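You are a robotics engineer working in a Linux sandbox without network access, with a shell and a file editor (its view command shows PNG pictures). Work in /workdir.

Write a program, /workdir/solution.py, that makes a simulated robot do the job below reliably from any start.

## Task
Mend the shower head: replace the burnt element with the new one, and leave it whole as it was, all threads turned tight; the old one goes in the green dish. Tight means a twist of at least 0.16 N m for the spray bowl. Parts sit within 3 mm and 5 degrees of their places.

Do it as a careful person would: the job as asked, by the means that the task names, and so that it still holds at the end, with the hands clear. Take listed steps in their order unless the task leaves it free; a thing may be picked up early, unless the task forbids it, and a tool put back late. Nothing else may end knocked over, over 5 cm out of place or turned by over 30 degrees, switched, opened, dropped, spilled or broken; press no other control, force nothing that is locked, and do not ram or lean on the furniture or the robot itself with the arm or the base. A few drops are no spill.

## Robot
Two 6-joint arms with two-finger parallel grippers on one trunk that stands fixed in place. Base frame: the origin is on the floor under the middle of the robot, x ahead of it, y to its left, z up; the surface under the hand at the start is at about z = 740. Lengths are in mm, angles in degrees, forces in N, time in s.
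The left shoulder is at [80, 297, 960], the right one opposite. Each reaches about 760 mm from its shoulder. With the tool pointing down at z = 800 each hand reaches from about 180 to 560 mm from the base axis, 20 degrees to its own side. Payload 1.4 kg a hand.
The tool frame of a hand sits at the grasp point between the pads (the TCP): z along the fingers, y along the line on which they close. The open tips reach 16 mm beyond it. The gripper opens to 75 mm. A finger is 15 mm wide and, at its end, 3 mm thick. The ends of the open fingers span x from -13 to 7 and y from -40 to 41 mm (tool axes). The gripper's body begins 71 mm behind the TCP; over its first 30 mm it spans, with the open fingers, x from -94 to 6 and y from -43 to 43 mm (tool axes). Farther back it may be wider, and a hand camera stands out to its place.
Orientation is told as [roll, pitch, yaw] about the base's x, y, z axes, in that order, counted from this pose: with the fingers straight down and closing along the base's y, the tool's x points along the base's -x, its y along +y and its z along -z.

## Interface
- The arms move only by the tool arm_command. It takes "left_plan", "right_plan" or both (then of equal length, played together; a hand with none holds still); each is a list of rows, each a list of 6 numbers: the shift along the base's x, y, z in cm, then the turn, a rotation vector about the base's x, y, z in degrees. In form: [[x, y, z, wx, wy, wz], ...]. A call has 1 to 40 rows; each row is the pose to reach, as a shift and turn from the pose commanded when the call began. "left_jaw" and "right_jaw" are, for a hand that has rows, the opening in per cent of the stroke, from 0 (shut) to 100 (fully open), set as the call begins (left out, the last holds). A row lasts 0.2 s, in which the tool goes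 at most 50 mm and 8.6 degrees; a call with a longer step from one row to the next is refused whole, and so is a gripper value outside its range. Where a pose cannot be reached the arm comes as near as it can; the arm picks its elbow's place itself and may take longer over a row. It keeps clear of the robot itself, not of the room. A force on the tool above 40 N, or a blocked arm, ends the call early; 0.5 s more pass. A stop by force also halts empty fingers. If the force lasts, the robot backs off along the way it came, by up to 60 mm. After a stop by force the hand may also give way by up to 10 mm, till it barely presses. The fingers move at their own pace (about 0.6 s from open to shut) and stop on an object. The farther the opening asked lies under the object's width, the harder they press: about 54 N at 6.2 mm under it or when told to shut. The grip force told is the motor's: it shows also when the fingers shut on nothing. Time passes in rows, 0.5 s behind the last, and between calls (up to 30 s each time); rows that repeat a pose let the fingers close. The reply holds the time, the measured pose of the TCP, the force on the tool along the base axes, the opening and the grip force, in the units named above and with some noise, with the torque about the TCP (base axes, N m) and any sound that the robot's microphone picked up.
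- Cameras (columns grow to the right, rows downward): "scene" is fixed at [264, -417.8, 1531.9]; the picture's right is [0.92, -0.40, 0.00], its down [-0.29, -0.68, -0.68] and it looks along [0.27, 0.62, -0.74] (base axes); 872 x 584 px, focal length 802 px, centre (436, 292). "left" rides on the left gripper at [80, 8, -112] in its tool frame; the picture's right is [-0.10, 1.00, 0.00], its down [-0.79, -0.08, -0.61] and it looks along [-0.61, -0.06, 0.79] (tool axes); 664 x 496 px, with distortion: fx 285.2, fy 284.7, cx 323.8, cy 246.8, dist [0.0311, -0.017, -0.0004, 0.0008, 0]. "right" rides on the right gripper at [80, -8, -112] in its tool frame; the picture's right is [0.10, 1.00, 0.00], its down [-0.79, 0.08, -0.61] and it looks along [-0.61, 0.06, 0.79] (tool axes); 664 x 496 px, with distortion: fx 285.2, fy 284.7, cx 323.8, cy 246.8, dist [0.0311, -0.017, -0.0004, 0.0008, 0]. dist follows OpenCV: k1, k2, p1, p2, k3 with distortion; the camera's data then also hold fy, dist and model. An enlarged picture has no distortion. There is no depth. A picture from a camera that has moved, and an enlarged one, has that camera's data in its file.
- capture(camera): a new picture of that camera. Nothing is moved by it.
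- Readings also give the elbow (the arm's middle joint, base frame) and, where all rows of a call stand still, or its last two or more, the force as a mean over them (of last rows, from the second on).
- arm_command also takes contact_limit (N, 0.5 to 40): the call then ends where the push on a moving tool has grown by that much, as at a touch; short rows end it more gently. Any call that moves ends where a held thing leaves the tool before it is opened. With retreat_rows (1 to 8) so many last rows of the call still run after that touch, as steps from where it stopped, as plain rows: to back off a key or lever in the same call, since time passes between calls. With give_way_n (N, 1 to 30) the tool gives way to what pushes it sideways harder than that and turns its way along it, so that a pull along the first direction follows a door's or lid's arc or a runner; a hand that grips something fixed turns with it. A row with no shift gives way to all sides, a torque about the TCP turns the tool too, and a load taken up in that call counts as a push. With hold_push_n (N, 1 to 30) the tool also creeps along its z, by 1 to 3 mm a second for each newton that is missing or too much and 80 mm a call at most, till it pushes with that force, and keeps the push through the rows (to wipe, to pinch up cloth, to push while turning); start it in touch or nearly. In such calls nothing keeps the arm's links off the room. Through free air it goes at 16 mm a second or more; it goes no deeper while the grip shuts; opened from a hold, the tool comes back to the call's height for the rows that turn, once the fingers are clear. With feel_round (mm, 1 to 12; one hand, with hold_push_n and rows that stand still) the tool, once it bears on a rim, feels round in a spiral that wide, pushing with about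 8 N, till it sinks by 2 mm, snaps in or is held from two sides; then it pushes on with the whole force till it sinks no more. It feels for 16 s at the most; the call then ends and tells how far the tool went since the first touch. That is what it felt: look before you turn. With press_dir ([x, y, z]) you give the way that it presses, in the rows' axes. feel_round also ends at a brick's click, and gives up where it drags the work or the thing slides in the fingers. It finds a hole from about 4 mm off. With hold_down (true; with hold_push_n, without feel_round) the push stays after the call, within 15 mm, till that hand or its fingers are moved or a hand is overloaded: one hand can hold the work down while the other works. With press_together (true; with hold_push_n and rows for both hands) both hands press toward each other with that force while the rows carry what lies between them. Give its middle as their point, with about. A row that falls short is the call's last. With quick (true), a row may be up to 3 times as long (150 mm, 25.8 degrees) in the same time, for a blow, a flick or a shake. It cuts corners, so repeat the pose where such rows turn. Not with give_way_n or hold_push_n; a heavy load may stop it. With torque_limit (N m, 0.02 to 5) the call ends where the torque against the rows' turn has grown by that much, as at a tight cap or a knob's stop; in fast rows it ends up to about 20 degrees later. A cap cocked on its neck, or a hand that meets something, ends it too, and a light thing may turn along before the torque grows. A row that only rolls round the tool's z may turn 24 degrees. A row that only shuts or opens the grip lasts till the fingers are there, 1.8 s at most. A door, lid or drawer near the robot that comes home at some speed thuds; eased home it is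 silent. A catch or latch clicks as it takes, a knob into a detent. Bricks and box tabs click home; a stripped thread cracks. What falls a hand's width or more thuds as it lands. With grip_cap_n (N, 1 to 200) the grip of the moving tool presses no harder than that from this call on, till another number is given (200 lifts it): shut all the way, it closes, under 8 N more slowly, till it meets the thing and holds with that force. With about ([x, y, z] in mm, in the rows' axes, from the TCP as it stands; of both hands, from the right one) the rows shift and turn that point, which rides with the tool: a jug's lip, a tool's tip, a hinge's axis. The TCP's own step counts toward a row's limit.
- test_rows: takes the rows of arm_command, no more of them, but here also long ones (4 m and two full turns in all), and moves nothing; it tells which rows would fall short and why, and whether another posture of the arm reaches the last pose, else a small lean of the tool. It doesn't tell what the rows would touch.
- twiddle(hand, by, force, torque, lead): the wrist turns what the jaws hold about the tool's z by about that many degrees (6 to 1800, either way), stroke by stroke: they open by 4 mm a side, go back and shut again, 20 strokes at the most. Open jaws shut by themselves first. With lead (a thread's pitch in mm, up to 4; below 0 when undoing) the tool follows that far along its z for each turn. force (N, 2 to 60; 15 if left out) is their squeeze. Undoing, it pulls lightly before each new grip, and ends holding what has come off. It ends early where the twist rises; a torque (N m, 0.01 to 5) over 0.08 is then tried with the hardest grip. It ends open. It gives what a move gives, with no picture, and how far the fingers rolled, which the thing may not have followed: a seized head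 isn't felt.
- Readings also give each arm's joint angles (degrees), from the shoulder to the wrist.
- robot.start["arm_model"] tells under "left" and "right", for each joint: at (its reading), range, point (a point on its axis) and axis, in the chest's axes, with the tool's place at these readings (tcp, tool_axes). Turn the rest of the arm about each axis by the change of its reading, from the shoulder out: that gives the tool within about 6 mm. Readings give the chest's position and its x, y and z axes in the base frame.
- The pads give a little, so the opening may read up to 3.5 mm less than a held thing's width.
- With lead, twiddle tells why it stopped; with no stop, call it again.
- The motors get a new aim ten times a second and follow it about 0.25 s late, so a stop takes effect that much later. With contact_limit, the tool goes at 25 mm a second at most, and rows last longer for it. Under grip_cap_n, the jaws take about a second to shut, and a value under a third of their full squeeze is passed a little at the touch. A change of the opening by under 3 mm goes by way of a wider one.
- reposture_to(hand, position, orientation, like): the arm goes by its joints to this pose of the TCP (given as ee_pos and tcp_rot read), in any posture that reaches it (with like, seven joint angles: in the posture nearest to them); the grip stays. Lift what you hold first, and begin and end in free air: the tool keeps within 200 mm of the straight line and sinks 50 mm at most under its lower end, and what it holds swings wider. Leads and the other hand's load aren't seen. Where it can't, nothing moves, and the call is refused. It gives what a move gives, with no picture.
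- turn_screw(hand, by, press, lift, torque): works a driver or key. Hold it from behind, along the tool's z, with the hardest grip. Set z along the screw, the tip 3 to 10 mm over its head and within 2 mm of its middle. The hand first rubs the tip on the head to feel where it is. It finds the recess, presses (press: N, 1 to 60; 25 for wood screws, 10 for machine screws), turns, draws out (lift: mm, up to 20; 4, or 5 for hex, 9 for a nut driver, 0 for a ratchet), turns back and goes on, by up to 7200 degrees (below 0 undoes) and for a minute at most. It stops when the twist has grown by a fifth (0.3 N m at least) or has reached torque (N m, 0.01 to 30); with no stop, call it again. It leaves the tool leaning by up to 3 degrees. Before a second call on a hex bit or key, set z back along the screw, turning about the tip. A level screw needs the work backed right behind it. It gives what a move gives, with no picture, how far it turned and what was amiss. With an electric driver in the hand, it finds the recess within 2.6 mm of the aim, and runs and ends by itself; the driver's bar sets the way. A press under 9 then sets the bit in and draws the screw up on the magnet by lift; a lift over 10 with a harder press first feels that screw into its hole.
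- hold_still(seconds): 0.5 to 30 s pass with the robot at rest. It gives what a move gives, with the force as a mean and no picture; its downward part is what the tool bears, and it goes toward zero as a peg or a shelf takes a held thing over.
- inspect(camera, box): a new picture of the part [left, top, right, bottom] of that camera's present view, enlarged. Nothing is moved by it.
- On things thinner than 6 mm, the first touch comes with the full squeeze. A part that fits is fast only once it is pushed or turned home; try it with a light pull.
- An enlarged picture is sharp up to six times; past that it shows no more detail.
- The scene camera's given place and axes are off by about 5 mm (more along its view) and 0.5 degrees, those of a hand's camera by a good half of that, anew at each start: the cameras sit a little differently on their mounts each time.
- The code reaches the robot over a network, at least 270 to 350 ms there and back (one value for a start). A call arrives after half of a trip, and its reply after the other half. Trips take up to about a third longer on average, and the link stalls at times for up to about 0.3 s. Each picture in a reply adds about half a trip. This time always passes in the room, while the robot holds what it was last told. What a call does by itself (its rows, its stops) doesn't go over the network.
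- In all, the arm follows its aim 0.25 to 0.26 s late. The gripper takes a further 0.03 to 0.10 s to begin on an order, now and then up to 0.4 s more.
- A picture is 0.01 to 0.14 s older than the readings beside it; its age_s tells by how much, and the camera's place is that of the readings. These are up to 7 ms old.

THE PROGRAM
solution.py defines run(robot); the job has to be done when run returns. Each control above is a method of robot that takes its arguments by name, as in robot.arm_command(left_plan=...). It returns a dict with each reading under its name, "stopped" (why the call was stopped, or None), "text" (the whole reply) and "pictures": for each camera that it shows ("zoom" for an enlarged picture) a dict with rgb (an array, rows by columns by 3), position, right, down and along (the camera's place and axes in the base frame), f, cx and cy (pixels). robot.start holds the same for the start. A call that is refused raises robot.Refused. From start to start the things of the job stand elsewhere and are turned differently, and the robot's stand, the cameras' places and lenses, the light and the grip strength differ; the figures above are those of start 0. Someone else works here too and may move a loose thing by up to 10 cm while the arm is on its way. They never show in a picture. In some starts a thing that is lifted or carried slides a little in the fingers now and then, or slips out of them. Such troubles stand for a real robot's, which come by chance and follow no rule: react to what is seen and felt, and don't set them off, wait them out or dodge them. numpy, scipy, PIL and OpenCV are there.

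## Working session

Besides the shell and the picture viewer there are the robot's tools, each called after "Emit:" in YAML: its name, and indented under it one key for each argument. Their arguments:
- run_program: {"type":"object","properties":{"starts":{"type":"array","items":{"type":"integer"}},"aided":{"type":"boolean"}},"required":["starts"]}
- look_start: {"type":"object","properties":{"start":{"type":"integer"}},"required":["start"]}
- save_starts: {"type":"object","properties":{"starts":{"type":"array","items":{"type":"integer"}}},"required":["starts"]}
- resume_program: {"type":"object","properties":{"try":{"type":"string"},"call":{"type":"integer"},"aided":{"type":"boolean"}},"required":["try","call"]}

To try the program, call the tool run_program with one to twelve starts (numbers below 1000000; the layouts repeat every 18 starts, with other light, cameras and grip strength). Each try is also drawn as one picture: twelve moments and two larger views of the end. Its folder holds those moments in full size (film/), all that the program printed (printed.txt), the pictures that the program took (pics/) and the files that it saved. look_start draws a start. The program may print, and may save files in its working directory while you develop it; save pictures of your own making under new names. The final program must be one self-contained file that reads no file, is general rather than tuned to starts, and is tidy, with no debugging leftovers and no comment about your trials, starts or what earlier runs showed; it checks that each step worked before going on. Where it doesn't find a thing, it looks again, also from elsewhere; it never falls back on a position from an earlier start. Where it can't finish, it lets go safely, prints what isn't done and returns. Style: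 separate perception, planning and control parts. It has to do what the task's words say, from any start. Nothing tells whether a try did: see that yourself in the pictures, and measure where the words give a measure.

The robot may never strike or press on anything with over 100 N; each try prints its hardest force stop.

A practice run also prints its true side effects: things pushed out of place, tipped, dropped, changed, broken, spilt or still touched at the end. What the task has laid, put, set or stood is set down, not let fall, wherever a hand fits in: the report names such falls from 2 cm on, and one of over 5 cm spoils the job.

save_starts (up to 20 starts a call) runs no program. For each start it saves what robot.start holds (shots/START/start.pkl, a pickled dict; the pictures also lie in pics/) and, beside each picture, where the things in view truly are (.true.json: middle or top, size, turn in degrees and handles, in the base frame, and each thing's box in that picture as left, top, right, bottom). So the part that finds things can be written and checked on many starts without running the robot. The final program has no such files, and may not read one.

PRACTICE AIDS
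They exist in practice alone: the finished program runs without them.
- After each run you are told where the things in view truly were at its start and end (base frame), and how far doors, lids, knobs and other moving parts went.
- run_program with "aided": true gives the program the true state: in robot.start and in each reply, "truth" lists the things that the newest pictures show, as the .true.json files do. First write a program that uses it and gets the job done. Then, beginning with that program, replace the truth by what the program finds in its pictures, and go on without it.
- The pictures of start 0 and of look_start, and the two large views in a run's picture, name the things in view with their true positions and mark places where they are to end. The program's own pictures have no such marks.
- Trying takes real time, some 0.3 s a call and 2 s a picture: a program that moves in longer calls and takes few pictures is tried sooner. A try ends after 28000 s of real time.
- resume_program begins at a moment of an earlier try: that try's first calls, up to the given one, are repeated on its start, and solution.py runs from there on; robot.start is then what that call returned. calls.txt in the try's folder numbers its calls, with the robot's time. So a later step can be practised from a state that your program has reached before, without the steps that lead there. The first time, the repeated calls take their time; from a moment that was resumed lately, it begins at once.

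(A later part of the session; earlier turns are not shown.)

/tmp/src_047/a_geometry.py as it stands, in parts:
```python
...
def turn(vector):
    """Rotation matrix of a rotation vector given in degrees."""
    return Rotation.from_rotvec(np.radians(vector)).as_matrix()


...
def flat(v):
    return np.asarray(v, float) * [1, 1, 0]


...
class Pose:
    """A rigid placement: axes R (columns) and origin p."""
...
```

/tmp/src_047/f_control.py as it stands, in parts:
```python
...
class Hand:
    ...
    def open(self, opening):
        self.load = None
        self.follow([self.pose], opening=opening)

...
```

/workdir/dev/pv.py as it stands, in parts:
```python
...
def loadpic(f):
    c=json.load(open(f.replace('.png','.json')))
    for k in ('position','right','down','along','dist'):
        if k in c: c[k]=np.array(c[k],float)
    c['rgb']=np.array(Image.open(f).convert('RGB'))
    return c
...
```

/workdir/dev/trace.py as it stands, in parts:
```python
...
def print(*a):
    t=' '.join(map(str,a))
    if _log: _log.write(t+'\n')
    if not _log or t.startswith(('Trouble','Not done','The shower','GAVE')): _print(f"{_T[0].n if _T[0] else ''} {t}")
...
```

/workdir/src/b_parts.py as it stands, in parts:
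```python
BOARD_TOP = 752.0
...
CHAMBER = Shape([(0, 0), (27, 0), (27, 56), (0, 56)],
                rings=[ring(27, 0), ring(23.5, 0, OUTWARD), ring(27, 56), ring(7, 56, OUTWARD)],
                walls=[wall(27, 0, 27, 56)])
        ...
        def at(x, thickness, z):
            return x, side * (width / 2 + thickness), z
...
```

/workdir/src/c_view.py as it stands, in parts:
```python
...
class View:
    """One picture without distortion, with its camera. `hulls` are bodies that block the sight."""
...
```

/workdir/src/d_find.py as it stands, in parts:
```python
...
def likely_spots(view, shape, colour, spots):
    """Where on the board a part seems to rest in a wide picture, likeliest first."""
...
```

```bash
cd /workdir; sed -n 291,560p src/h_job.py
```

```text
            raise Trouble("the dish is out of this hand's reach")
        hand.travel(tool.shifted(Z * 24), self.obstacles())
        hand.press(2, 3.6)
        self.burnt.place = hand.held
        self.let_go(hand, self.burnt, 50)

    def burnt_in_dish(self):
        """Looks into the dish; if the burnt element isn't there, looks where else it is."""
        if dish_filled(self.camera_on_dish().look(self.dish.p, 90), self.dish):
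            self.burnt.place, self.burnt.missing = Pose(self.dish.p), False
            return True
        self.hunt(self.burnt)
        return np.abs(self.dish.local(self.burnt.middle)[:2]).max() < 45

    def discard_burnt(self):
        burnt = self.burnt
        if self.catch_holds():
            self.pull_burnt()
        elif burnt in self.unheld():
            if self.burnt_in_dish():
                return
            grip = grasp_pose(Z * burnt.hold, 0, burnt.lean).inverse()
            hand = self.left if self.into_dish(self.left, grip)[0] > 3 else self.right
            self.come_to(hand, burnt, any_way=True)
            self.take(hand, burnt)
        self.lay_in_dish(self.left if self.left.load else self.right)
        if not self.burnt_in_dish():
            raise Trouble("the burnt element isn't in the dish")

    # ---- putting together

    def carry_over(self, hand, top, yaw):
        """Carries the held part, upright, to over the housing, whose contents end at `top`."""
        place = hand.standing_on(self.housing.place.at(Z * (top + HEADROOM)), yaw)
        hand.travel(hand.holding(place), self.obstacles())

    def line_up(self, hand, height, within, spin=None, reach=5.0):
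        """Brings the held part over the housing's middle by sight, upright and with a given spin."""
        for attempt in range(8):
            seen = self.see_in_housing(hand, hand.load, 5.0 if attempt else reach)
            twist = 0.0 if spin is None else wrap(spin - seen.yaw)
            slack = 1 + 0.15 * attempt
            foot = self.housing.place.at(Z * height)
            if abs(twist) > 1.2 * slack or seen.tilt > 2.0 * slack:
                hand.hop(hand.holding(hand.standing_on(foot, hand.yaw + twist)))
            elif np.hypot(*seen.p[:2]) > within * slack or abs(seen.p[2] - height) > 2.5 * slack:
                hand.hop(hand.pose.shifted(foot - hand.held.p))
            else:
                return
            if hand.reading("wrist_force")[2] > 8.5:
                hand.shift(Z * 30)
                raise Trouble(f"the {hand.load.name} catches on something")

    def plugging(self, hand, grip):
        """The merit and the spin of the easier way to plug in the element, held with a grip."""
        obstacles, body = self.obstacles(self.new), Body(self.new.opening)
        return max((ease(hand.side, [self.housing.place @ Pose(Z * h, turn(Z * spin)) @ grip.inverse()
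                                     for h in (ELEMENT_SEAT, 65)], body, obstacles), spin) for spin in (0, 180))

    def see_pins(self, hand):
        """Notes how the new element's pins are turned; tells whether they could be seen."""
        new = self.new
        pins = fit_pins(hand.look(new.place.at(Z * PIN_LENGTH), 25), hand.held if hand.load else new.place)
        if pins.share > 0.4:
            new.place, hand.grip = pins.pose, hand.pose.inverse() @ pins.pose
        return pins.share > 0.4

    def take_new(self, hand):
        """Takes the new element so that the wrist can turn its pins to the socket's holes."""
        new = self.new
        self.come_to(hand, new)

        def pluggable(tool):
            return self.plugging(hand, tool.inverse() @ new.place)[0]
        if self.see_pins(hand) and pluggable(hand.pose) < 7:
            grasp, merit = self.best_grasp(hand, new, pluggable)
            if merit > pluggable(hand.pose) + 1:
                hand.shift(Z * 22)
                self.home_in(hand, new, grasp, 22, 3.0)
                self.home_in(hand, new, grasp)
        self.take(hand, new)

    def clicks_in(self, hand, twist):
        """Lowers the new element's pins onto the holes, and presses it home if they go in."""
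        self.line_up(hand, SOCKET_TOP + 3, 0.7, self.plugging(hand, hand.grip)[1] + twist)
        hand.shift(hand.downward(0.1) * (self.housing.place.local(hand.held.p)[2] - SOCKET_TOP + 3.5))
        hand.press(4, 1.8, slant=0.2)
        if self.catch_holds():
            return True
        if self.see_in_housing(hand, self.new).p[2] > SOCKET_TOP - 3.2:
            hand.shift(Z * 10)
            return False
        hand.press(7, 2.0, slant=0.2)
        if self.catch_holds():
            return True
        hand.shift(Z * PULL)
        return self.housing_follows(hand)

    def take_afresh(self, hand):
        self.put_aside(hand, hand)
        raise Trouble("the new element sits badly in the fingers")

    def insert_new(self):
        hand, new = self.left, self.new
        if self.catch_holds():
            return
        if hand.load is None:
            self.take_new(hand)
        elif not self.check_grip(hand) or angle_between(hand.grip.axis, -Z) > LOW_LEAN + 9:
            self.take_afresh(hand)
        self.stand_up(hand)
        spin = self.plugging(hand, hand.grip)[1]
        self.carry_over(hand, RIM, hand.yaw + wrap(self.housing.place.yaw + spin - hand.held.yaw))
        self.line_up(hand, 60, 4.0, reach=30)
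        if not self.see_pins(hand):
            self.take_afresh(hand)
        self.housing.place = fit_holes(hand.look(self.housing.place.at(Z * SOCKET_TOP), 28), self.housing.place)
        if not any(self.clicks_in(hand, twist) for twist in (-0.5, -3.5, 2.5, -6.5, 5.5)):
            raise Trouble("the new element doesn't click in")
        new.place, new.missing = hand.held, False
        self.let_go(hand, new)
        if not (self.seated(hand, new, ELEMENT_SEAT) and self.catch_holds()):
            raise Trouble("the new element doesn't sit right")

    def seated(self, hand, part, height):
        seen = self.see_in_housing(hand, part, 8)
        return np.linalg.norm(seen.p - Z * height) < 3 and seen.tilt < 4

    def check_catch(self):
        if not self.catch_holds():
            self.new.missing = True
            raise Trouble("the new element has come out of its socket")

    def refit_chamber(self):
        hand, chamber = self.left, self.chamber
        if hand.load is chamber or not self.catch_holds():
            self.park(chamber, 66)
            self.insert_new()
        self.fetch(hand, chamber)
        ahead = bearing(hand.side, self.housing.place.p)
        yaw = hand.yaw + wrap(self.chamber_spin - hand.held.yaw)
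        self.carry_over(hand, ELEMENT_SEAT + ELEMENT.height, yaw if abs(yaw - ahead) < 60 else ahead)
        self.check_catch()
        self.line_up(hand, 92, 3.0, reach=25)
        self.line_up(hand, SOCKET_TOP + 4, 0.9)
        hand.press(3, 2.0)
        self.check_catch()
        if self.see_in_housing(hand, chamber).p[2] > FLOOR + 2.5:
            hand.shift(Z * 60)
            raise Trouble("the chamber doesn't go down over the socket")
        self.let_go(hand, chamber)
        if not self.seated(hand, chamber, FLOOR):
            raise Trouble("the chamber doesn't sit right")

    def seat_bowl(self):
        """Sets the bowl on the thread, turned as it was when it came off, and starts it with a light push."""
        hand, bowl = self.left, self.bowl
        end, _, middle, *_ = self.stroke_yaws()
        self.watch()
        wanted = middle - wrap(self.bowl_spin - bowl.place.yaw)
        self.fetch(hand, bowl, lambda tool: 12 - min(abs(wrap(tool_yaw(hand.side, tool) - wanted)), 30) / 8)
        yaw = middle + wrap(hand.yaw + self.bowl_spin - hand.held.yaw - middle, NOZZLE_PERIOD)
        self.carry_over(hand, FLOOR + CHAMBER.height, yaw)
        self.line_up(hand, 98, 8.0, reach=20)
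        hand.hop(hand.holding(hand.standing_on(self.housing.place.at(Z * 58), yaw)))
        self.line_up(hand, 51, 1.0)
        hand.press(3, 2.0)
        if self.see_in_housing(hand, bowl).p[2] > self.thread_height() + 2.5:
            hand.shift(Z * 20)
            raise Trouble("the spray bowl doesn't go down onto the thread")
        before, axis = hand.yaw, hand.held.p
        hand.follow([hand.pose.turned(turn(Z * a), axis) for a in np.linspace(0, end - before, 15)], **hand.pushing(3))
        self.undone += hand.yaw - before
        if np.linalg.norm(self.see_joint(self.thread_height()).p - Z * self.thread_height()) > 2 and self.comes_off():
            raise Trouble("the thread hasn't taken")

    def snug(self):
        """Twists the bowl on in small steps till it is well tight."""
        hand, yaws = self.left, self.stroke_yaws()
        if hand.yaw < yaws[1]:
            self.grip_knob(yaws[2])
        for _ in range(9):
            before = hand.yaw
            hand.follow([hand.pose.turned(turn(-Z * 2.5), hand.pose.at(PAD))], pace=GENTLE)
            self.undone += hand.yaw - before
            if hand.reading("torque")[2] > SNUG:
                return True
        return False

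    def refit_bowl(self):
        hand, bowl = self.left, self.bowl
        if self.on_thread() and self.undone < FULL_THREAD - STROKE:
            self.watch()
            self.reach_for(hand, bowl, Grasp(self.stroke_yaws()[-1]))
        else:
            if hand.load or self.at_housing(bowl) or bowl.place.tilt > 8:
                self.undone = FULL_THREAD
                self.remove_bowl()
            self.seat_bowl()
        for resisted in self.strokes(-1):
            if resisted or self.undone < FULL_THREAD / 2:
                height = self.bowl_height(self.thread_height())
                if height > max(self.thread_height() + 3, BOWL_SEAT + THREAD_LENGTH - 1.5):
                    self.undone = FULL_THREAD
                    raise Trouble("the thread hasn't taken")
                if resisted and height < BOWL_SEAT + 1.5 and self.snug():
                    break
        else:
            raise Trouble("the spray bowl doesn't get tight")
        bowl.place = hand.held
        self.let_go(hand, bowl, 45)

    # ---- running the steps

    def free_hands(self):
        """After a mishap: lets go of what the housing holds fast and takes the empty hands away."""
        for hand in self.hands:
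            part = hand.load
            if part is None:
                if hand.pose.p[2] < BOARD_TOP + 140:
                    hand.back_off()
            elif self.from_housing(hand.held.p) < 45 and self.housing.place.local(hand.held.p)[2] < RIM + 3:
                if part is self.bowl or (part.shape is ELEMENT and self.catch_holds()):
                    part.place = hand.held
                    self.let_go(hand, part)
        for hand in self.hands[::-1]:
            self.rest(hand)

    def attempt(self, step):
        for number in range(TRIES):
            try:
                if number:
                    self.free_hands()
                step()
                return True
            except Trouble as trouble:
                print(f"Trouble: {trouble}")
        return False

    def withdraw(self):
        """Puts down whatever is still held and takes both hands away."""
        for hand in self.hands:
            if hand.load:
                self.put_aside(hand, hand)
            self.rest(hand)

    def work(self):
        steps = [(self.prepare, "finding the parts"),
                 (self.remove_bowl, "taking off the spray bowl"),
                 (self.remove_chamber, "taking out the chamber"),
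                 (self.discard_burnt, "putting the burnt element in the dish"),
                 (self.insert_new, "plugging in the new element"),
                 (self.refit_chamber, "putting back the chamber"),
                 (self.refit_bowl, "screwing the spray bowl on tight")]
        left_over = [words for _, words in itertools.dropwhile(lambda step: self.attempt(step[0]), steps)]
        if left_over:
            self.attempt(self.free_hands)
        if not self.attempt(self.withdraw):
            left_over.append("taking the hands away")
        print(f"Not done: {', '.join(left_over)}." if left_over else "The shower head is mended.")


def run(robot):
    Job(robot).work()
```

```bash
cd /workdir; python build.py; cat dev/insdata.py dev/trace.py dev/full.py dev/drops.py dev/seg.sh dev/rev.py; ls runs | tail -15; ls runs/048_start214 | head -20; tail -5 runs/048_start214/calls.txt | cut -c1-300
```

```text
exec(open('/workdir/dev/pv.py').read())
import re
def calls(run):
    f=f'/workdir/runs/{run}/log.txt'
    L=open(f if os.path.exists(f) else f'/workdir/runs/{run}/printed.txt').read().split('\n')
    pics=[p for p in sorted(glob.glob(f'/workdir/runs/{run}/pics/*.png'),key=lambda p:int(os.path.basename(p).split('_')[0])) if '/000_' not in p]
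    ns=[int(re.match(r'\[(\d+)\]',l)[1]) for l in L if re.match(r'\[\d+\] (inspect|capture)',l)]
    assert len(ns)==len(pics),(len(ns),len(pics))
    return L,dict(zip(ns,pics))
def vec(s,key='p'): return np.array([float(x) for x in re.search(key+r'=\[([^\]]*)\]',s)[1].split()])
def cases(prefixes):
  for run in sorted(os.listdir('/workdir/runs')):
    if not run.startswith(prefixes): continue
    try: L,P=calls(run)
    except Exception as e: continue
    for i,l in enumerate(L):
        if l.strip().startswith('holes'):
            n=int(re.match(r'\[(\d+)\]',L[i-1])[1])
            back=L[max(i-12,0):i][::-1]
            try:
                tr=[x for x in back if 'TRUE' in x][0]; h=[x for x in back if 'fit HOUSING' in x][0]; e=[x for x in back if 'fit ELEMENT' in x][0]; pl=[x for x in back if 'pins' in x][0]
            except IndexError: continue
            ty=lambda nm: float(re.search(r"'%s', \[[^\]]*\], (\S+),"%nm,tr)[1])
            yield dict(run=run,n=n,holes=P[n],pins=P[n-1],hpic=P[n-2],epic=P[n-3],hp=vec(h),ep=vec(e),y0=float(re.search(r'from (\S+)',l)[1]),yh=float(re.search(r'yaw=(\S+)',l)[1]),yp=float(re.search(r'yaw=(\S+)',pl)[1]),true=wrap(ty('new element')-ty('shower housing'),180),th=ty('shower housing')+90)
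if __name__=='__main__':
    C=list(cases(('031','032','033','034')))
    for c in C: print(c['run'],c['n'],'pins',c['yp'],'holes',c['yh'],'from',c['y0'],'rel',round(wrap(c['yp']-c['yh'],180),1),'true',c['true'],'err',round(wrap(c['true']-c['yp']+c['yh'],180),1),'err0',round(wrap(c['true']-c['yp']+c['y0'],180),1),'true housing',c['th'])
    sheet([loadpic(c['holes'])['rgb'] for c in C[-12:]],cols=4,w=480)


# ---------------- development only ----------------
import pickle as _pk, base64 as _b64, time as _tm
from PIL import Image as _Im
np.set_printoptions(precision=1,suppress=True,linewidth=200)
class Tracer:
    def __init__(s,robot):
        s._r=robot; s.start=robot.start; s.Refused=robot.Refused; s.n=0; s.truth={}; s.job=None; s.t=0
    def __getattr__(s,name):
        def f(**kw):
            r=getattr(s._r,name)(**kw); s.n+=1; _T[0]=s
            t=r.get('truth')
            if t is not None: s.truth={o['name']:o for o in (t['things'] if isinstance(t,dict) else t)}
            if 'time' in r and name not in('capture','inspect'):
                s.t=r['time']
                h=kw.get('hand') or ('left' if 'left_plan' in kw or 'right_plan' not in kw else 'right')
                plan=kw.get(h+'_plan'); o={k:v for k,v in kw.items() if not k.endswith('_plan')}
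                ex=[l for l in r['text'].split('\n') if not l.startswith(("left joints","right joints",'left_','right_','time','chest'))]
                print(f"[{s.n}] t={r['time']} {name[:4]} {h} {len(plan) if plan else ''} {np.array(plan[-1])*[10,10,10,1,1,1] if plan else ''} {o or ''} -> p={r[h+'_ee_pos']} r={r[h+'_tcp_rot']} F={r[h+'_wrist_force']} Tz={r[h+'_torque'][2]} w={r[h+'_width']} g={r[h+'_grasp_force']} {ex or ''}")
            else: print(f"[{s.n}] {name} {kw}")
            return r
        return f
_T=[None]; _cnt=[0]
def tr(*names):
    T=_T[0].truth
    if T: print('      TRUE',[(n,T[n]['centre'],T[n]['yaw'],T[n]['tilt']) for n in T if 'centre' in T[n] and any(k in n for k in names)])
def _name(shape):
    return next((k for k,v in globals().items() if v is shape and k.isupper()),'shape')
def _draw(view,shape,pose,others,tag):
    im=view.rgb.copy()
    p,px,n,sg=visible_edges(view,shape,pose,others)
    if len(p):
        o,c=nearest_edges(view,px,n,sg,2.5)
        for u,oo,cc in zip(px,o,c): cv2.circle(im,tuple(np.round(u*16).astype(int).tolist()),12,(0,255,0) if abs(oo)<1.2 and cc>.05 else (255,0,255),-1,cv2.LINE_AA,4)
    _cnt[0]+=1
    _Im.fromarray(im).save(f'fit{_T[0].n:03d}_{_cnt[0]:03d}_{tag}.jpg',quality=85)
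_locate=locate
def locate(view,shape,guess,reach,others=(),**kw):
    f=_locate(view,shape,guess,reach,others,**kw)
    print(f"      fit {_name(shape)} p={f.pose.p} d={f.pose.p-guess.p} tilt={f.pose.axis*57.3} yaw={f.pose.yaw:.1f} share={f.share:.2f} n={f.count:.0f}")
    if DRAW: _draw(view,shape,f.pose,others,_name(shape))
    return f
_noz=fit_nozzles
def fit_nozzles(view,pose):
    f=_noz(view,pose)
    print(f"      dots p={f.pose.p} tilt={f.pose.axis[:2]*57.3} yaw={f.pose.yaw:.1f} share={f.share:.2f} n={f.count:.0f}")
    return f
_pins=fit_pins
def fit_pins(view,pose):
    f=_pins(view,pose)
    print(f"      pins yaw={f.pose.yaw:.1f} share={f.share:.2f} n={f.count:.0f}")
    return f
_holes=fit_holes
def fit_holes(view,pose):
    f=_holes(view,pose)
    print(f"      holes yaw={f.yaw:.1f} from {pose.yaw:.1f}")
    return f
_log=open('log.txt','w',buffering=1) if 'R0' not in globals() and 'OFFLINE' not in globals() else None
_print=print
def print(*a):
    t=' '.join(map(str,a))
    if _log: _log.write(t+'\n')
    if not _log or t.startswith(('Trouble','Not done','The shower','GAVE')): _print(f"{_T[0].n if _T[0] else ''} {t}")
DRAW=True
_SH={k:v for k,v in globals().items() if isinstance(v,Shape)}
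def _enc(o,job):
    if isinstance(o,Pose): return ('P',o.p.tolist(),o.R.tolist())
    if isinstance(o,np.ndarray): return ('A',o.tolist())
    if isinstance(o,Part): return ('part',(job.parts+[job.housing]).index(o))
    if isinstance(o,(list,tuple)): return ('L',[_enc(x,job) for x in o])
    if isinstance(o,(bool,str,type(None))): return ('V',o)
    if isinstance(o,(int,float,np.number)): return ('V',float(o))
    return None
def _dec(e,job):
    return {'P':lambda:Pose(e[1],e[2]),'A':lambda:np.array(e[1]),'part':lambda:(job.parts+[job.housing])[e[1]],'L':lambda:[_dec(x,job) for x in e[1]],'V':lambda:e[1]}[e[0]]()
def checkpoint(job,tag):
    job.rig.call('hold_still',seconds=0.5)
    st={'job':{k:_enc(v,job) for k,v in vars(job).items() if k not in('parts','bowl','chamber','burnt','new','housing','hands') and _enc(v,job)},
        'places':[_enc(p.place,job) for p in job.parts+[job.housing]],
        'hands':{h.side:{k:_enc(v,job) for k,v in vars(h).items() if _enc(v,job)} for h in (job.left,job.right)},
        'wide':{k:(v.f,v.centre.tolist(),v.size.tolist(),_enc(v.camera,job)) for k,v in job.rig.wide.items()},'n':job.rig.robot.n,'tag':tag}
    open(f'state_{tag}.txt','w').write(repr(st)); print(f'=== checkpoint {tag} at call {job.rig.robot.n}')
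def restore(robot,st):
    job=Job.__new__(Job); R=Tracer(robot); R.n=st['n']; _T[0]=R
    def rig_init(s,robot):
        s.robot=robot; s.readings=dict(robot.start); s.wide={}; s.sounds=''
        for k,(f,c,sz,cam) in st['wide'].items():
            v=View.__new__(View); v.f,v.centre,v.size,v.camera=f,np.array(c),np.array(sz),_dec(cam,None); s.wide[k]=v
    Rig.__init__=rig_init; job.__init__(R)
    for k,e in st['job'].items(): setattr(job,k,_dec(e,job))
    for p,e in zip(job.parts+[job.housing],st['places']): p.place=_dec(e,job)
    for h in (job.left,job.right):
        for k,e in st['hands'][h.side].items(): setattr(h,k,_dec(e,job))
    return job
_att=Job.attempt
def _attempt(self,step):
    print(f'##### {step.__name__} t={self.rig.robot.t} undone={self.undone:.0f}')
    r=_att(self,step)
    if r and step.__name__ not in('withdraw','free_hands') and CHECK: checkpoint(self,step.__name__)
    return r
Job.attempt=_attempt
def _wrap(cls,name,show=None):
    f=getattr(cls,name)
    def g(self,*a,**k):
        r=f(self,*a,**k)
        if show: print('   ',name,show(self,r,*a,**k))
        return r
    g.__name__=name; setattr(cls,name,g)
_wrap(Job,'see_in_housing',lambda s,r,h,p,*a,**k:(p.name,r.p,r.axis[:2]*57.3,round(r.yaw,1),tr(p.name,'housing')))
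_wrap(Job,'bowl_height',lambda s,r,*a:(round(r,1),round(s.undone),tr('bowl','housing')))
_wrap(Job,'best_grasp',lambda s,r,h,p,*a,**k:(h.side,p.name,r))
_wrap(Job,'hunt',lambda s,r,p:(p.name,p.middle,p.place.axis*57.3,tr(p.name)))
_wrap(Job,'see_dish',lambda s,r,c:(r,s.dish and s.dish.p,tr('green dish')))
_wrap(Job,'take',lambda s,r,h,p:(p.name,round(s.undone),tr(p.name)))
_wrap(Job,'put_down',lambda s,r,h,p:(p.p,tr('')))
_fr=fit_resting
def fit_resting(view,shape,colour,spot):
    f=_fr(view,shape,colour,spot)
    print(f"      resting {_name(shape)} at {spot} p={f.pose.p} tilt={f.pose.axis*57.3} share={f.share:.2f} n={f.count:.0f}")
    if DRAW: _draw(view,shape,f.pose,(),'resting')
    return f
_fd=find_dish
def find_dish(*a):
    f=_fd(*a); print('      dish',f.pose and f.pose.p,round(float(f.share),2)); return f
_df=dish_filled
def dish_filled(view,dish):
    span = np.arange(-46, 47, 2.0)
    tone = view.sample(view.tone, view.project(dish.at([[x, y, 16] for x in span for y in span])))
    r=_df(view,dish); print('      filled',r,round(float(np.mean((tone[:, 0] > tone[:, 1] - 0.03) & (tone[:, 1] < 4.9))),3)); tr('burnt','green'); return r
_wrap(Job,'into_dish',lambda s,r,h,g:(h.side,round(r[0],1),round((r[1]@g).tilt),(r[1]@g).p-s.dish.p))
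CHECK=True
def run(robot):
    if 'STATE' in globals():
        j=restore(robot,STATE); names=['prepare','remove_bowl','remove_chamber','discard_burnt','insert_new','refit_chamber','refit_bowl']
        for n in names[names.index(STATE['tag'])+1:]:
            if not j.attempt(getattr(j,n)): print('GAVE UP'); break
        j.attempt(j.withdraw)
    else: Job(Tracer(robot)).work()
_att=Job.attempt
def _attempt(self,step):
    print(f'##### {step.__name__} t={self.rig.robot.t} undone={self.undone:.0f}')
    r=_att(self,step)
    if r and step.__name__ not in('withdraw','free_hands') and CHECK: checkpoint(self,step.__name__)
    return r
Job.attempt=_attempt
def _wrap(cls,name,show=None):
    f=getattr(cls,name)
    def g(self,*a,**k):
        r=f(self,*a,**k)
        if show: print('   ',name,show(self,r,*a,**k))
        return r
    g.__name__=name; setattr(cls,name,g)
_wrap(Job,'see_in_housing',lambda s,r,h,p,*a,**k:(p.name,r.p,r.axis[:2]*57.3,round(r.yaw,1),tr(p.name,'housing')))
_wrap(Job,'bowl_height',lambda s,r,*a:(round(r,1),round(s.undone),tr('bowl','housing')))
_wrap(Job,'best_grasp',lambda s,r,h,p,*a,**k:(h.side,p.name,r))
_wrap(Job,'hunt',lambda s,r,p:(p.name,p.middle,p.place.axis*57.3,tr(p.name)))
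_wrap(Job,'see_dish',lambda s,r,c:(r,s.dish and s.dish.p,tr('green dish')))
_wrap(Job,'take',lambda s,r,h,p:(p.name,round(s.undone),tr(p.name)))
_wrap(Job,'put_down',lambda s,r,h,p:(p.p,tr('')))
_fr=fit_resting
def fit_resting(view,shape,colour,spot):
    f=_fr(view,shape,colour,spot)
    print(f"      resting {_name(shape)} at {spot} p={f.pose.p} tilt={f.pose.axis*57.3} share={f.share:.2f} n={f.count:.0f}")
    if DRAW: _draw(view,shape,f.pose,(),'resting')
    return f
_fd=find_dish
def find_dish(*a):
    f=_fd(*a); print('      dish',f.pose and f.pose.p,round(float(f.share),2)); return f
_df=dish_filled
def dish_filled(view,dish):
    span = np.arange(-46, 47, 2.0)
    tone = view.sample(view.tone, view.project(dish.at([[x, y, 16] for x in span for y in span])))
    r=_df(view,dish); print('      filled',r,round(float(np.mean((tone[:, 0] > tone[:, 1] - 0.03) & (tone[:, 1] < 4.9))),3)); tr('burnt','green'); return r
_wrap(Job,'into_dish',lambda s,r,h,g:(h.side,round(r[0],1),round((r[1]@g).tilt),(r[1]@g).p-s.dish.p))
CHECK=True

import sys as _sys
_D={'step':None,'todo':set(),'rng':None}
_att2=Job.attempt
def _attempt2(self,step):
    _D['step']=step.__name__
    return _att2(self,step)
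Job.attempt=_attempt2
_follow=Hand.follow
def _dropping(self,*legs,pace=STEADY,origin=None,opening=None,**options):
    caller=_sys._getframe(1).f_code.co_name
    rng=_D['rng']
    if self.load and _D['step'] in _D['todo'] and caller in('travel','hop') and self.held.p[2]>BOARD_TOP+(50 if self.load.shape is not ELEMENT else 5) and rng.random()<(0.65 if caller=='travel' else 0.4):
        rows=[self.pose]
        for leg in legs: rows+=paced(rows[-1],leg,*pace)
        k=int(rng.integers(1,len(rows)))
        _D['todo'].discard(_D['step'])
        self.play(rows[1:k+1])
        print('FORCED DROP',self.load.name,'row',k,'of',len(rows),self.held.p)
        self.play([self.pose]*2,**{f'{self.side}_jaw':min(100,(self.width+7)/.75)})
        return _follow(self,[self.pose],opening=0,grip_cap_n=15.0)
    return _follow(self,*legs,pace=pace,origin=origin,opening=opening,**options)
Hand.follow=_dropping
def run(robot):
    rng=_D['rng']=np.random.default_rng(int(abs(sum(robot.start['left_joint angles'])*10+sum(robot.start['pictures']['scene']['position'])*1000))+SEED)
    _D['todo']=set(rng.choice(STEPS,NDROP,replace=False))
    print('DROPS',_D['todo'])
    Job(Tracer(robot)).work()
SEED=1; NDROP=3
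STEPS=['remove_bowl','remove_chamber','discard_burnt','insert_new','refit_chamber','refit_bowl']
#!/bin/bash
# seg.sh run from to [width]
awk -v a=$2 -v b=$3 '/^\[[0-9]+\]/{n=substr($1,2)+0} n>=a&&n<=b' /workdir/runs/$1/log.txt | sed "s/np.float64//g; s/'camera': //; s/'box': //; s/array//g" | grep -v "^\[[0-9]*\] inspect.*NOTHING" | cut -c1-${4:-230}
import sys,re,os,glob,collections,numpy as np
for d in sys.argv[1:]:
  for d in sorted(glob.glob(f'/workdir/runs/{d}*')):
    f=d+'/log.txt' if os.path.exists(d+'/log.txt') else d+'/printed.txt'
    L=open(f).read().split('\n'); n=0; out=[]; sh=collections.defaultdict(list)
    for l in L:
        m=re.match(r'\[(\d+)\]',l)
        if m: n=int(m[1])
        if l.startswith('#####'): out.append(l.split()[1]+f'@{n}')
        if l.startswith(('Trouble','Not done','Traceback','FORCED')): out.append(f'\n    !{n} '+l[:110])
        for h in re.findall(r"heard: ([^']*)",l): out.append(f'<{h}@{n}>')
        if 'out of reach, appr' in l: out.append(f'<reach@{n}>')
        if 'stopped in' in l and 'torque grew' not in l: out.append(f'<stop@{n}>')
        m=None if l.startswith('PROBE') else re.search(r'F=\[([^\]]*)\]',l)
        if m and 'hold_push' not in l:
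            F=np.array(eval(m[1]))
            if np.linalg.norm(F)>10: out.append(f'<F{np.linalg.norm(F):.0f}@{n}>')
        m=re.match(r'\s+(fit \w+|dots|pins|holes|resting \w+).*share=([\d.]+)',l)
        if m: sh[m[1].replace('fit ','')].append((float(m[2]),n))
    print(os.path.basename(d),' '.join(out))
    print('    min:',' '.join(f'{k}={min(v)[0]}@{min(v)[1]}' for k,v in sh.items()))
047_start209
047_start210
047_start211
048_start212
048_start213
048_start214
048_start215
048_start216
048_start217
048_start218
048_start219
048_start220
048_start221
048_start222
048_start223
calls.txt
film
film.png
fit004_001_BOWL.jpg
fit007_002_BOWL.jpg
fit011_003_BOWL.jpg
fit015_004_BOWL.jpg
fit022_005_resting.jpg
fit025_006_resting.jpg
fit027_007_shape.jpg
fit028_008_shape.jpg
fit031_009_shape.jpg
fit032_010_shape.jpg
fit034_011_BOWL.jpg
fit036_012_BOWL.jpg
fit038_013_BOWL.jpg
fit040_014_BOWL.jpg
fit042_015_BOWL.jpg
fit044_016_BOWL.jpg
fit046_017_BOWL.jpg
135 433.4 s inspect
136 438.7 s inspect
137 443.1 s inspect
138 454.1 s arm_command
139 454.4 s capture
```

```bash
cd /workdir; cat dev/pv.py; dev/seg.sh 048_start214 0 35 200; echo ...; dev/seg.sh 048_start214 115 140 200; cat runs/048_start214/printed.txt | tail -20
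```

```text
import json, pickle, glob, time, sys, os
from PIL import Image
for _f in ('a_geometry','b_models','b_parts','c_view','d_find'): exec(open(f'/workdir/src/{_f}.py').read())
np.set_printoptions(precision=2,suppress=True,linewidth=170)
def loadpic(f):
    c=json.load(open(f.replace('.png','.json')))
    for k in ('position','right','down','along','dist'):
        if k in c: c[k]=np.array(c[k],float)
    c['rgb']=np.array(Image.open(f).convert('RGB'))
    return c
def overlay(view,items,others=(),im=None):
    im=view.rgb.copy() if im is None else im
    for shape,pose in items:
        p,px,n,sg=visible_edges(view,shape,pose,others)
        if not len(p): continue
        o,c=nearest_edges(view,px,n,sg,2.5)
        for u,oo,cc in zip(px,o,c):
            cv2.circle(im,tuple(np.round(u*16).astype(int).tolist()),14,(0,255,0) if abs(oo)<1.2 and cc>.05 else (255,0,255),-1,cv2.LINE_AA,4)
    return im
def sheet(ims,out='/workdir/pics/m.png',cols=3,w=600):
    ims=[cv2.resize(i,(w,int(i.shape[0]*w/i.shape[1])),interpolation=cv2.INTER_AREA) for i in ims]
    h=max(i.shape[0] for i in ims); rows=(len(ims)+cols-1)//cols
    W=np.zeros((rows*h,cols*w,3),np.uint8)
    for k,i in enumerate(ims): W[(k//cols)*h:(k//cols)*h+i.shape[0],(k%cols)*w:(k%cols+1)*w]=i
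    Image.fromarray(W).save(out)
def tool_of(r,h='left'):
    return Pose(r[h+'_ee_pos'],Rotation.from_euler('xyz',r[h+'_tcp_rot'],degrees=True).as_matrix()@FINGERS_DOWN)
def shot(k): return pickle.load(open(f'/workdir/shots/{k}/start.pkl','rb'))
def logof(run):
    return {e[0]:e for e in pickle.load(open(f'/workdir/runs/{run}/log.pkl','rb'))}
DROPS {np.str_('discard_burnt'), np.str_('remove_chamber'), np.str_('insert_new')}
##### prepare t=0 undone=0
[1] t=3.1 arm_ left 11 [-115.4  220.6  -21.5    2.8   -4.    60.4] {'left_jaw': 100.0} -> p=[163.8, 500.2, 958.6] r=[0.3, -4.5, 60.5] F=[0.6, 0.7, 0.6] Tz=0.01 w=75.1 g=0.1 
[2] t=8.8 arm_ right 24 [-108.3 -490.1  -46.4   -2.8   -3.9  -60.5] {'right_jaw': 100.0} -> p=[160.1, -499.2, 962.6] r=[-0.6, -4.4, -60.4] F=[0.6, -1.8, 0.1] Tz=-0.05 w=74.6 g=0.0 
[3] capture {'scene'}
[4] inspect {'scene', [0, 275, 332, 497]}
      fit BOWL p=[719.  405.6 775.8] d=[  2.   11.4 -12.2] tilt=[ 0.  -0.7 57.3] yaw=0.0 share=0.20 n=78
[5] t=13.9 arm_ left 11 [ 197.3 -169.3   48.9    8.6  -13.6  -54.3]  -> p=[361.3, 331.4, 1007.5] r=[-0.2, -20.0, 5.1] F=[3.1, 0.4, 1.7] Tz=-0.03 w=75.1 g=0.1 
[6] capture {'left'}
[7] inspect {'left', [102, 51, 382, 260]}
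      fit BOWL p=[479.6 240.6 789.1] d=[0.8 1.6 1.1] tilt=[-1.4 -2.4 57.2] yaw=-0.0 share=0.86 n=277
[8] t=18.6 arm_ left 11 [-196.6  168.2  -47.6   -8.3   13.4   54.5] {'left_jaw': 100.0} -> p=[166.4, 501.4, 959.9] r=[0.4, -5.5, 60.0] F=[2.3, 1.9, -0.2] Tz=0.02 w=75.1 g=0.0 
[9] t=22.7 arm_ left 16 [ 202.2 -335.9   47.4    4.6  -15.2  -83.2]  -> p=[365.7, 164.1, 1007.3] r=[-0.4, -19.5, -23.8] F=[-2.4, 1.4, -1.2] Tz=-0.04 w=75.1 g=0.2 
[10] capture {'left'}
[11] inspect {'left', [278, 17, 579, 242]}
      fit BOWL p=[493.  228.7 795.6] d=[-5.5 -1.2  7.6] tilt=[-2.2 -0.5 57.3] yaw=-0.0 share=0.85 n=280
[12] t=28.2 arm_ left 16 [-201.3  335.6  -47.4   -4.5   15.2   83.3] {'left_jaw': 100.0} -> p=[165.5, 498.7, 959.2] r=[0.5, -5.7, 60.5] F=[0.4, 1.9, 0.5] Tz=0.06 w=75.1 g=0.0 
[13] t=32.7 arm_ right 18 [211.5 367.2  44.7  -4.4 -16.6  88.2]  -> p=[373.2, -134.0, 1004.9] r=[0.7, -20.0, 28.4] F=[-2.7, -0.8, -1.5] Tz=-0.01 w=74.6 g=0.1 
[14] capture {'right'}
[15] inspect {'right', [380, 188, 560, 323]}
      fit BOWL p=[497.  249.2 808.4] d=[-11.8 -30.6  20.4] tilt=[-1.2 -2.4 57.2] yaw=-0.0 share=0.92 n=201
[16] t=38.7 arm_ right 17 [-208.2 -365.6  -44.5    3.7   16.2  -88. ] {'right_jaw': 100.0} -> p=[169.8, -499.3, 958.5] r=[-0.5, -5.6, -59.1] F=[0.6, -1.9, 0.6] Tz=0.04 w=74.6 g=0.1 
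[17] capture {'scene'}
      TRUE []
    see_dish (False, None, None)
[18] t=42.2 arm_ left 11 [ 196.1 -167.3   48.1    7.7  -12.7  -54.5]  -> p=[358.8, 330.7, 1008.9] r=[-0.2, -19.1, 5.5] F=[-3.5, -0.1, -1.3] Tz=-0.02 w=75.1 g=0.1 
[19] capture {'left'}
      dish [371.7 111.9 756. ] 0.61
      TRUE [('green dish', [372.0, 105.0, 763.0], -10.0, 0)]
    see_dish (True, ([371.7, 111.9, 756. ]), None)
[20] t=46.4 arm_ left 11 [-193.8  169.2  -49.1   -7.7   12.5   54.2] {'left_jaw': 100.0} -> p=[167.7, 500.8, 961.7] r=[0.3, -5.7, 60.2] F=[0.7, 1.9, 0.3] Tz=0.0 w=75.1 g=0.0 
[21] capture {'scene'}
[22] inspect {'scene', [260, 335, 465, 472]}
      resting ELEMENT at [515.7 287.4 788. ] p=[515.7 287.4 788. ] tilt=[ 0.   0.  57.3] share=0.00 n=0
[23] t=78.8 arm_ left 11 [ 193.9 -169.9   45.6    7.8  -12.6  -54.1]  -> p=[358.2, 330.4, 1007.8] r=[-0.4, -19.2, 5.6] F=[-2.2, 0.4, -1.1] Tz=-0.05 w=75.1 g=0.1 
[24] capture {'left'}
[25] inspect {'left', [85, 95, 237, 208]}
      resting ELEMENT at [492.3 124.3 752. ] p=[496.  122.6 749.1] tilt=[-1.3 -2.1 57.2] share=0.74 n=132
      TRUE [('new element', [498.0, 121.0, 776.0], 136.0, 0)]
    hunt ('new element', ([493.1, 123.6, 776.5]), ([-1.3, -2.1, 57.2]), None)
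[26] t=108.3 arm_ left 11 [-195.1  169.2  -49.2   -7.8   12.9   54.2] {'left_jaw': 100.0} -> p=[166.7, 501.7, 957.8] r=[0.3, -5.5, 60.3] F=[1.1, 0.8, 1.1] Tz=0.07 w=75.1 g=0.0 
[27] inspect {'left', [176, 139, 475, 362]}
      fit shape p=[170.8 502.8 955.5] d=[ 4.9  1.8 -2.2] tilt=[  2.5   4.9 -57. ] yaw=-119.7 share=0.98 n=128
[28] inspect {'right', [174, 140, 473, 363]}
      fit shape p=[ 170.9 -500.6  956.2] d=[ 2.  -1.7 -2.9] tilt=[  2.5  -5.1 -57. ] yaw=120.7 share=0.81 n=106
[29] t=111.7 hold left   {'seconds': 0.5} -> p=[166.6, 501.5, 957.7] r=[0.3, -5.5, 60.2] F=[1.1, 1.1, 0.4] Tz=0.03 w=75.1 g=0.0 
=== checkpoint prepare at call 29
##### remove_bowl t=111.7 undone=0
[30] t=118.3 arm_ right 28 [279.5 576.8  38.5   4.9 -37.7 127.9] {'right_jaw': 0.0} -> p=[450.6, 77.4, 1003.1] r=[-0.4, -36.0, 71.3] F=[-4.4, -4.1, -2.4] Tz=-0.03 w=0.1 g=35.4 
[31] inspect {'right', [163, 26, 489, 270]}
      fit shape p=[478.5 254.9 771. ] d=[-37.2 -32.4  19. ] tilt=[-0.  -3.1 57.2] yaw=176.6 share=0.79 n=280
[32] inspect {'right', [257, 76, 435, 209]}
      fit shape p=[478.2 242.3 761.8] d=[-0.3  0.  -0. ] tilt=[ 0.   0.  57.3] yaw=176.6 share=0.78 n=503
[33] t=126.1 arm_ left 19 [ 347.2 -210.2  -48.3   -0.7  -32.3 -119.3] {'left_jaw': 100.0} -> p=[516.7, 288.5, 909.3] r=[0.5, -31.6, -61.3] F=[-4.7, 0.2, -0.2] Tz=0.01 w=75.1 g=0.1 
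[34] inspect {'left', [41, 0, 579, 402]}
      fit BOWL p=[483.2 245.4 786.6] d=[-32.5 -41.9  -1.4] tilt=[-3.2 -1.6 57.2] yaw=-0.0 share=0.79 n=214
      dots p=[483.2 245.1 786.5] tilt=[-3.2 -1.5] yaw=26.6 share=0.91 n=96
[35] t=132.3 arm_ left 17 [-43.2 -42.8 -21.3   1.   -3.   -0.5] {'left_jaw': 76.0} -> p=[470.1, 245.6, 889.0] r=[3.6, -32.5, -64.8] F=[-1.5, 0.3, 1.2] Tz=0.0 w=57.2 g=0.0 
...
[115] inspect {'left', [116, 0, 512, 296]}
      fit BOWL p=[433.8 480.9 756.9] d=[-2.9  1.8 -3.3] tilt=[ 2.8 -2.8 57.2] yaw=-119.3 share=0.79 n=310
      dots p=[433.7 480.9 757.1] tilt=[ 2.8 -2.9] yaw=-119.3 share=0.98 n=102
      TRUE [('new element', [498.0, 121.0, 776.0], 136.0, 0), ('spray bowl', [441.0, 473.0, 788.0], 124.0, 0), ('green dish', [372.0, 105.0, 763.0], -10.0, 0), ('shower housing', [506.0, 239.0, 774.0]
    put_down (([433.6, 481.1, 752. ]), None)
[116] t=360.0 arm_ right 28 [-284.8 -577.   -41.3   -3.7   38.1 -127.7] {'right_jaw': 100.0} -> p=[164.2, -499.1, 956.4] r=[0.8, -5.3, -59.3] F=[1.0, -1.7, 0.9] Tz=0.04 w=74.8 g=0.1 
[117] t=361.3 hold left   {'seconds': 0.5} -> p=[436.0, 478.7, 866.8] r=[-1.0, -37.3, 26.1] F=[2.2, 1.8, -0.6] Tz=0.02 w=57.2 g=0.0 
=== checkpoint remove_bowl at call 117
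##### remove_chamber t=361.3 undone=900
    best_grasp ('left', 'chamber', (Grasp(yaw=(-8.410887102280277), lean=(30.0), hold=None, aside=0.0), (9.753202390413774)))
[118] t=364.5 arm_ left 10 [  39.3 -240.1    7.5    3.4    5.8  -34. ] {'left_jaw': 100.0} -> p=[473.4, 240.1, 873.5] r=[3.3, -32.0, -10.4] F=[-0.7, 0.2, 1.2] Tz=0.02 w=74.8 g=0.1 
[119] inspect {'left', [127, 10, 505, 292]}
      fit CHAMBER p=[478.8 236.5 786.1] d=[-0.5 -1.5  1.7] tilt=[-1.3  1.8 57.3] yaw=176.6 share=0.79 n=150
[120] t=368.1 arm_ left 8 [ -0.4  -1.4 -20.4  -0.3   0.6   0.3] {'left_jaw': 100.0} -> p=[472.6, 237.5, 854.3] r=[3.5, -31.2, -10.8] F=[0.3, 0.7, 1.9] Tz=-0.04 w=74.8 g=0.0 
[121] inspect {'left', [218, 103, 424, 257]}
      fit CHAMBER p=[476.5 236.5 785.6] d=[-0.3 -2.7 -0.2] tilt=[-0.3  0.  57.3] yaw=176.6 share=0.78 n=266
[122] t=371.7 arm_ left 9 [ -0.5  -0.7 -23.7  -0.6  -0.3   0.7]  -> p=[471.6, 236.8, 831.6] r=[3.0, -31.7, -10.0] F=[-1.6, -0.1, 0.3] Tz=-0.04 w=74.8 g=0.1 
[123] inspect {'left', [211, 135, 428, 297]}
      fit CHAMBER p=[476.3 236.3 785.6] d=[ 0.1 -0.2 -0. ] tilt=[ 0.1 -0.  57.3] yaw=176.6 share=0.86 n=300
[124] t=374.8 arm_ left 2 [0. 0. 0. 0. 0. 0.] {'grip_cap_n': 30.0, 'left_jaw': 0.0} -> p=[473.2, 236.4, 831.7] r=[3.0, -31.8, -9.9] F=[-1.4, 0.9, 0.7] Tz=-0.01 w=52.9 g=29.1 
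      TRUE [('heating chamber', [475.0, 239.0, 810.0], -89.0, 0)]
    take ('chamber', 900, None)
[125] t=378.1 arm_ left 12 [ 0.  0. 66.  0.  0.  0.]  -> p=[473.6, 237.0, 894.3] r=[3.0, -31.8, -9.9] F=[1.2, 0.8, -2.1] Tz=-0.04 w=52.9 g=29.4 
[126] t=383.1 arm_ left 19 [  -8.6 -262.3  -25.7    0.     0.   -30.3]  -> p=[465.1, -26.7, 871.9] r=[2.6, -32.0, -39.5] F=[-3.5, 3.3, 0.5] Tz=-0.01 w=52.9 g=28.7 
FORCED DROP chamber row 19 of 23 [468.4 -29.7 825.9]
[127] t=384.6 arm_ left 2 [0. 0. 0. 0. 0. 0.] {'left_jaw': 79.86666666666666} -> p=[464.5, -25.5, 870.7] r=[2.7, -31.8, -39.5] F=[-0.5, 1.3, 0.8] Tz=0.01 w=59.7 g=0.1 
[128] t=389.4 arm_ left 2 [0. 0. 0. 0. 0. 0.] {'grip_cap_n': 15.0, 'left_jaw': 0.0} -> p=[465.3, -25.6, 871.3] r=[2.7, -32.0, -39.5] F=[-2.0, 1.5, 0.1] Tz=0.01 w=0.0 g=0.1 
Trouble: the chamber slipped out of the fingers
[129] t=392.0 arm_ left 9 [-28.6  23.3 104.5   0.    0.    0. ]  -> p=[438.2, -3.9, 973.3] r=[2.8, -32.3, -39.7] F=[2.1, -1.8, -0.8] Tz=-0.03 w=0.0 g=0.1 
[130] t=397.8 arm_ left 24 [-273.2  503.9  -13.3   -8.4   29.9   96.7] {'left_jaw': 100.0} -> p=[166.2, 504.4, 959.9] r=[0.5, -5.0, 60.2] F=[1.1, 2.7, 0.8] Tz=0.02 w=75.1 g=0.0 
[131] capture {'scene'}
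[132] inspect {'scene', [240, 230, 410, 345]}
      resting CHAMBER at [718.8  50.1 752. ] p=[664.3  45.5 773.7] tilt=[39.9  0.8 41.1] share=0.63 n=198
[133] inspect {'scene', [172, 408, 434, 584]}
      resting CHAMBER at [410.3 400.1 752. ] p=[402.  416.8 806.2] tilt=[ 22.9 -30.7 -42.6] share=0.36 n=113
[134] inspect {'scene', [250, 326, 474, 476]}
      resting CHAMBER at [479.3 238.  788. ] p=[458.2 254.9 867.2] tilt=[-30.7  18.4 -44.7] share=0.50 n=165
[135] inspect {'scene', [64, 300, 262, 433]}
      resting CHAMBER at [746.6 303.9 752. ] p=[779.4 302.  838.1] tilt=[-31.   -0.2 -48.2] share=0.59 n=186
[136] inspect {'scene', [447, 338, 660, 481]}
      resting CHAMBER at [327.6  85.8 752. ] p=[379.6 109.8 798.6] tilt=[-52.5 -22.7  -3.8] share=0.49 n=121
[137] inspect {'scene', [516, 272, 703, 397]}
      resting CHAMBER at [344.4 -87.3 752. ] p=[375.1 -83.9 805.6] tilt=[-14.2  27.3 -48.3] share=0.45 n=140
[138] t=454.1 arm_ right 23 [287.2 458.3 -28.3  -3.3 -10.5  92.6]  -> p=[450.6, -40.8, 930.5] r=[-0.1, -15.5, 33.6] F=[-0.2, 0.2, 0.4] Tz=0.04 w=74.8 g=0.0 
[139] capture {'right'}
128 Trouble: the chamber slipped out of the fingers
```

```bash
cd /workdir; export OMP_NUM_THREADS=1 OPENBLAS_NUM_THREADS=1; ls runs/048_start214/pics | tail -4; ls -la runs/048_start214/pics | tail -3; cat > /tmp/t214.py <<'E'
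exec(open('/workdir/dev/insdata.py').read().split("if __name__")[0])
import resource
pics=sorted(glob.glob('/workdir/runs/048_start214/pics/*.png'),key=lambda p:int(os.path.basename(p).split('_')[0]))
print(pics[-1])
v=View(loadpic(pics[-1]))
H=Pose([479.3,238,752],turn(Z*176.6))
spots=[flat(H.at([x,y,0]))+Z*BOARD_TOP for x in range(-180,181,60) for y in range(-360,361,60)]
t=time.time()
print(likely_spots(v,CHAMBER,is_dull,spots)[:5],time.time()-t, resource.getrusage(resource.RUSAGE_SELF).ru_maxrss/1e3, len(v.maps))
E
timeout 550 python /tmp/t214.py; ls -la --time-style=full-iso runs/048_start214/ | tail -8;  ls -la --time-style=full-iso runs/048_start214/log.txt runs/048_start213/log.txt runs/048_start215/log.txt
```

```text
168_zoom.json
168_zoom.png
171_right.json
171_right.png
-rw-r--r-- 1 agent agent 507260 Jan  1  1970 168_zoom.png
-rw-r--r-- 1 agent agent    275 Jan  1  1970 171_right.json
-rw-r--r-- 1 agent agent 437262 Jan  1  1970 171_right.png
/workdir/runs/048_start214/pics/171_right.png
[array([481.12,   3.89, 752.  ]), array([767.24,  73.13, 752.  ]), array([505.65, 302.48, 752.  ]), array([366.84, 112.01, 752.  ]), array([669.79, 255.28, 752.  ])] 14.698469638824463 505.652 3
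-rw-r--r--   1 agent agent   33954 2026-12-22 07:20:10.154884003 +0000 fit136_047_resting.jpg
-rw-r--r--   1 agent agent   28874 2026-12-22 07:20:31.526884866 +0000 fit137_048_resting.jpg
-rw-r--r--   1 agent agent   26062 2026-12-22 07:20:38.058885130 +0000 log.txt
drwxr-xr-x   2 agent agent    4096 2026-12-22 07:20:37.975037764 +0000 pics
-rw-r--r--   1 agent agent      52 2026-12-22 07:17:20.102877134 +0000 printed.txt
-rw-r--r--   1 agent agent  106764 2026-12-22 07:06:13.040420651 +0000 solution.py
-rw-r--r--   1 agent agent    3674 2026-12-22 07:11:16.166295805 +0000 state_prepare.txt
-rw-r--r--   1 agent agent    4496 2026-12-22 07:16:46.018889284 +0000 state_remove_bowl.txt
-rw-r--r-- 1 agent agent 86635 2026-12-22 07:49:28.106955016 +0000 runs/048_start213/log.txt
-rw-r--r-- 1 agent agent 26062 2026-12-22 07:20:38.058885130 +0000 runs/048_start214/log.txt
-rw-r--r-- 1 agent agent 97444 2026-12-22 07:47:25.946950081 +0000 runs/048_start215/log.txt
```

```bash
free -m; cat /sys/fs/cgroup/memory.max /sys/fs/cgroup/memory.peak /sys/fs/cgroup/memory.events 2>/dev/null; cat /sys/fs/cgroup/memory/memory.limit_in_bytes /sys/fs/cgroup/memory/memory.max_usage_in_bytes /sys/fs/cgroup/memory/memory.oom_control 2>/dev/null; dmesg 2>/dev/null | tail -5; ulimit -a | head -20; df -h /workdir /tmp | cat
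```

```text
               total        used        free      shared  buff/cache   available
Mem:            3987         399        3510          13         334        3588
Swap:              0           0           0
9223372036854771712
4029620224
oom_kill_disable 0
under_oom 0
oom_kill 0
real-time non-blocking time  (microseconds, -R) unlimited
core file size              (blocks, -c) 0
data seg size               (kbytes, -d) unlimited
scheduling priority                 (-e) 0
file size                   (blocks, -f) unlimited
pending signals                     (-i) 15865
max locked memory           (kbytes, -l) 8192
max memory size             (kbytes, -m) unlimited
open files                          (-n) 20000
pipe size                (512 bytes, -p) 8
POSIX message queues         (bytes, -q) 819200
real-time priority                  (-r) 0
stack size                  (kbytes, -s) 8192
cpu time                   (seconds, -t) unlimited
max user processes                  (-u) 15865
virtual memory              (kbytes, -v) unlimited
file locks                          (-x) unlimited
Filesystem      Size  Used Avail Use% Mounted on
/dev/vda        252G  8.2G   73G  11% /
/dev/vda        252G  8.2G   73G  11% /
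```

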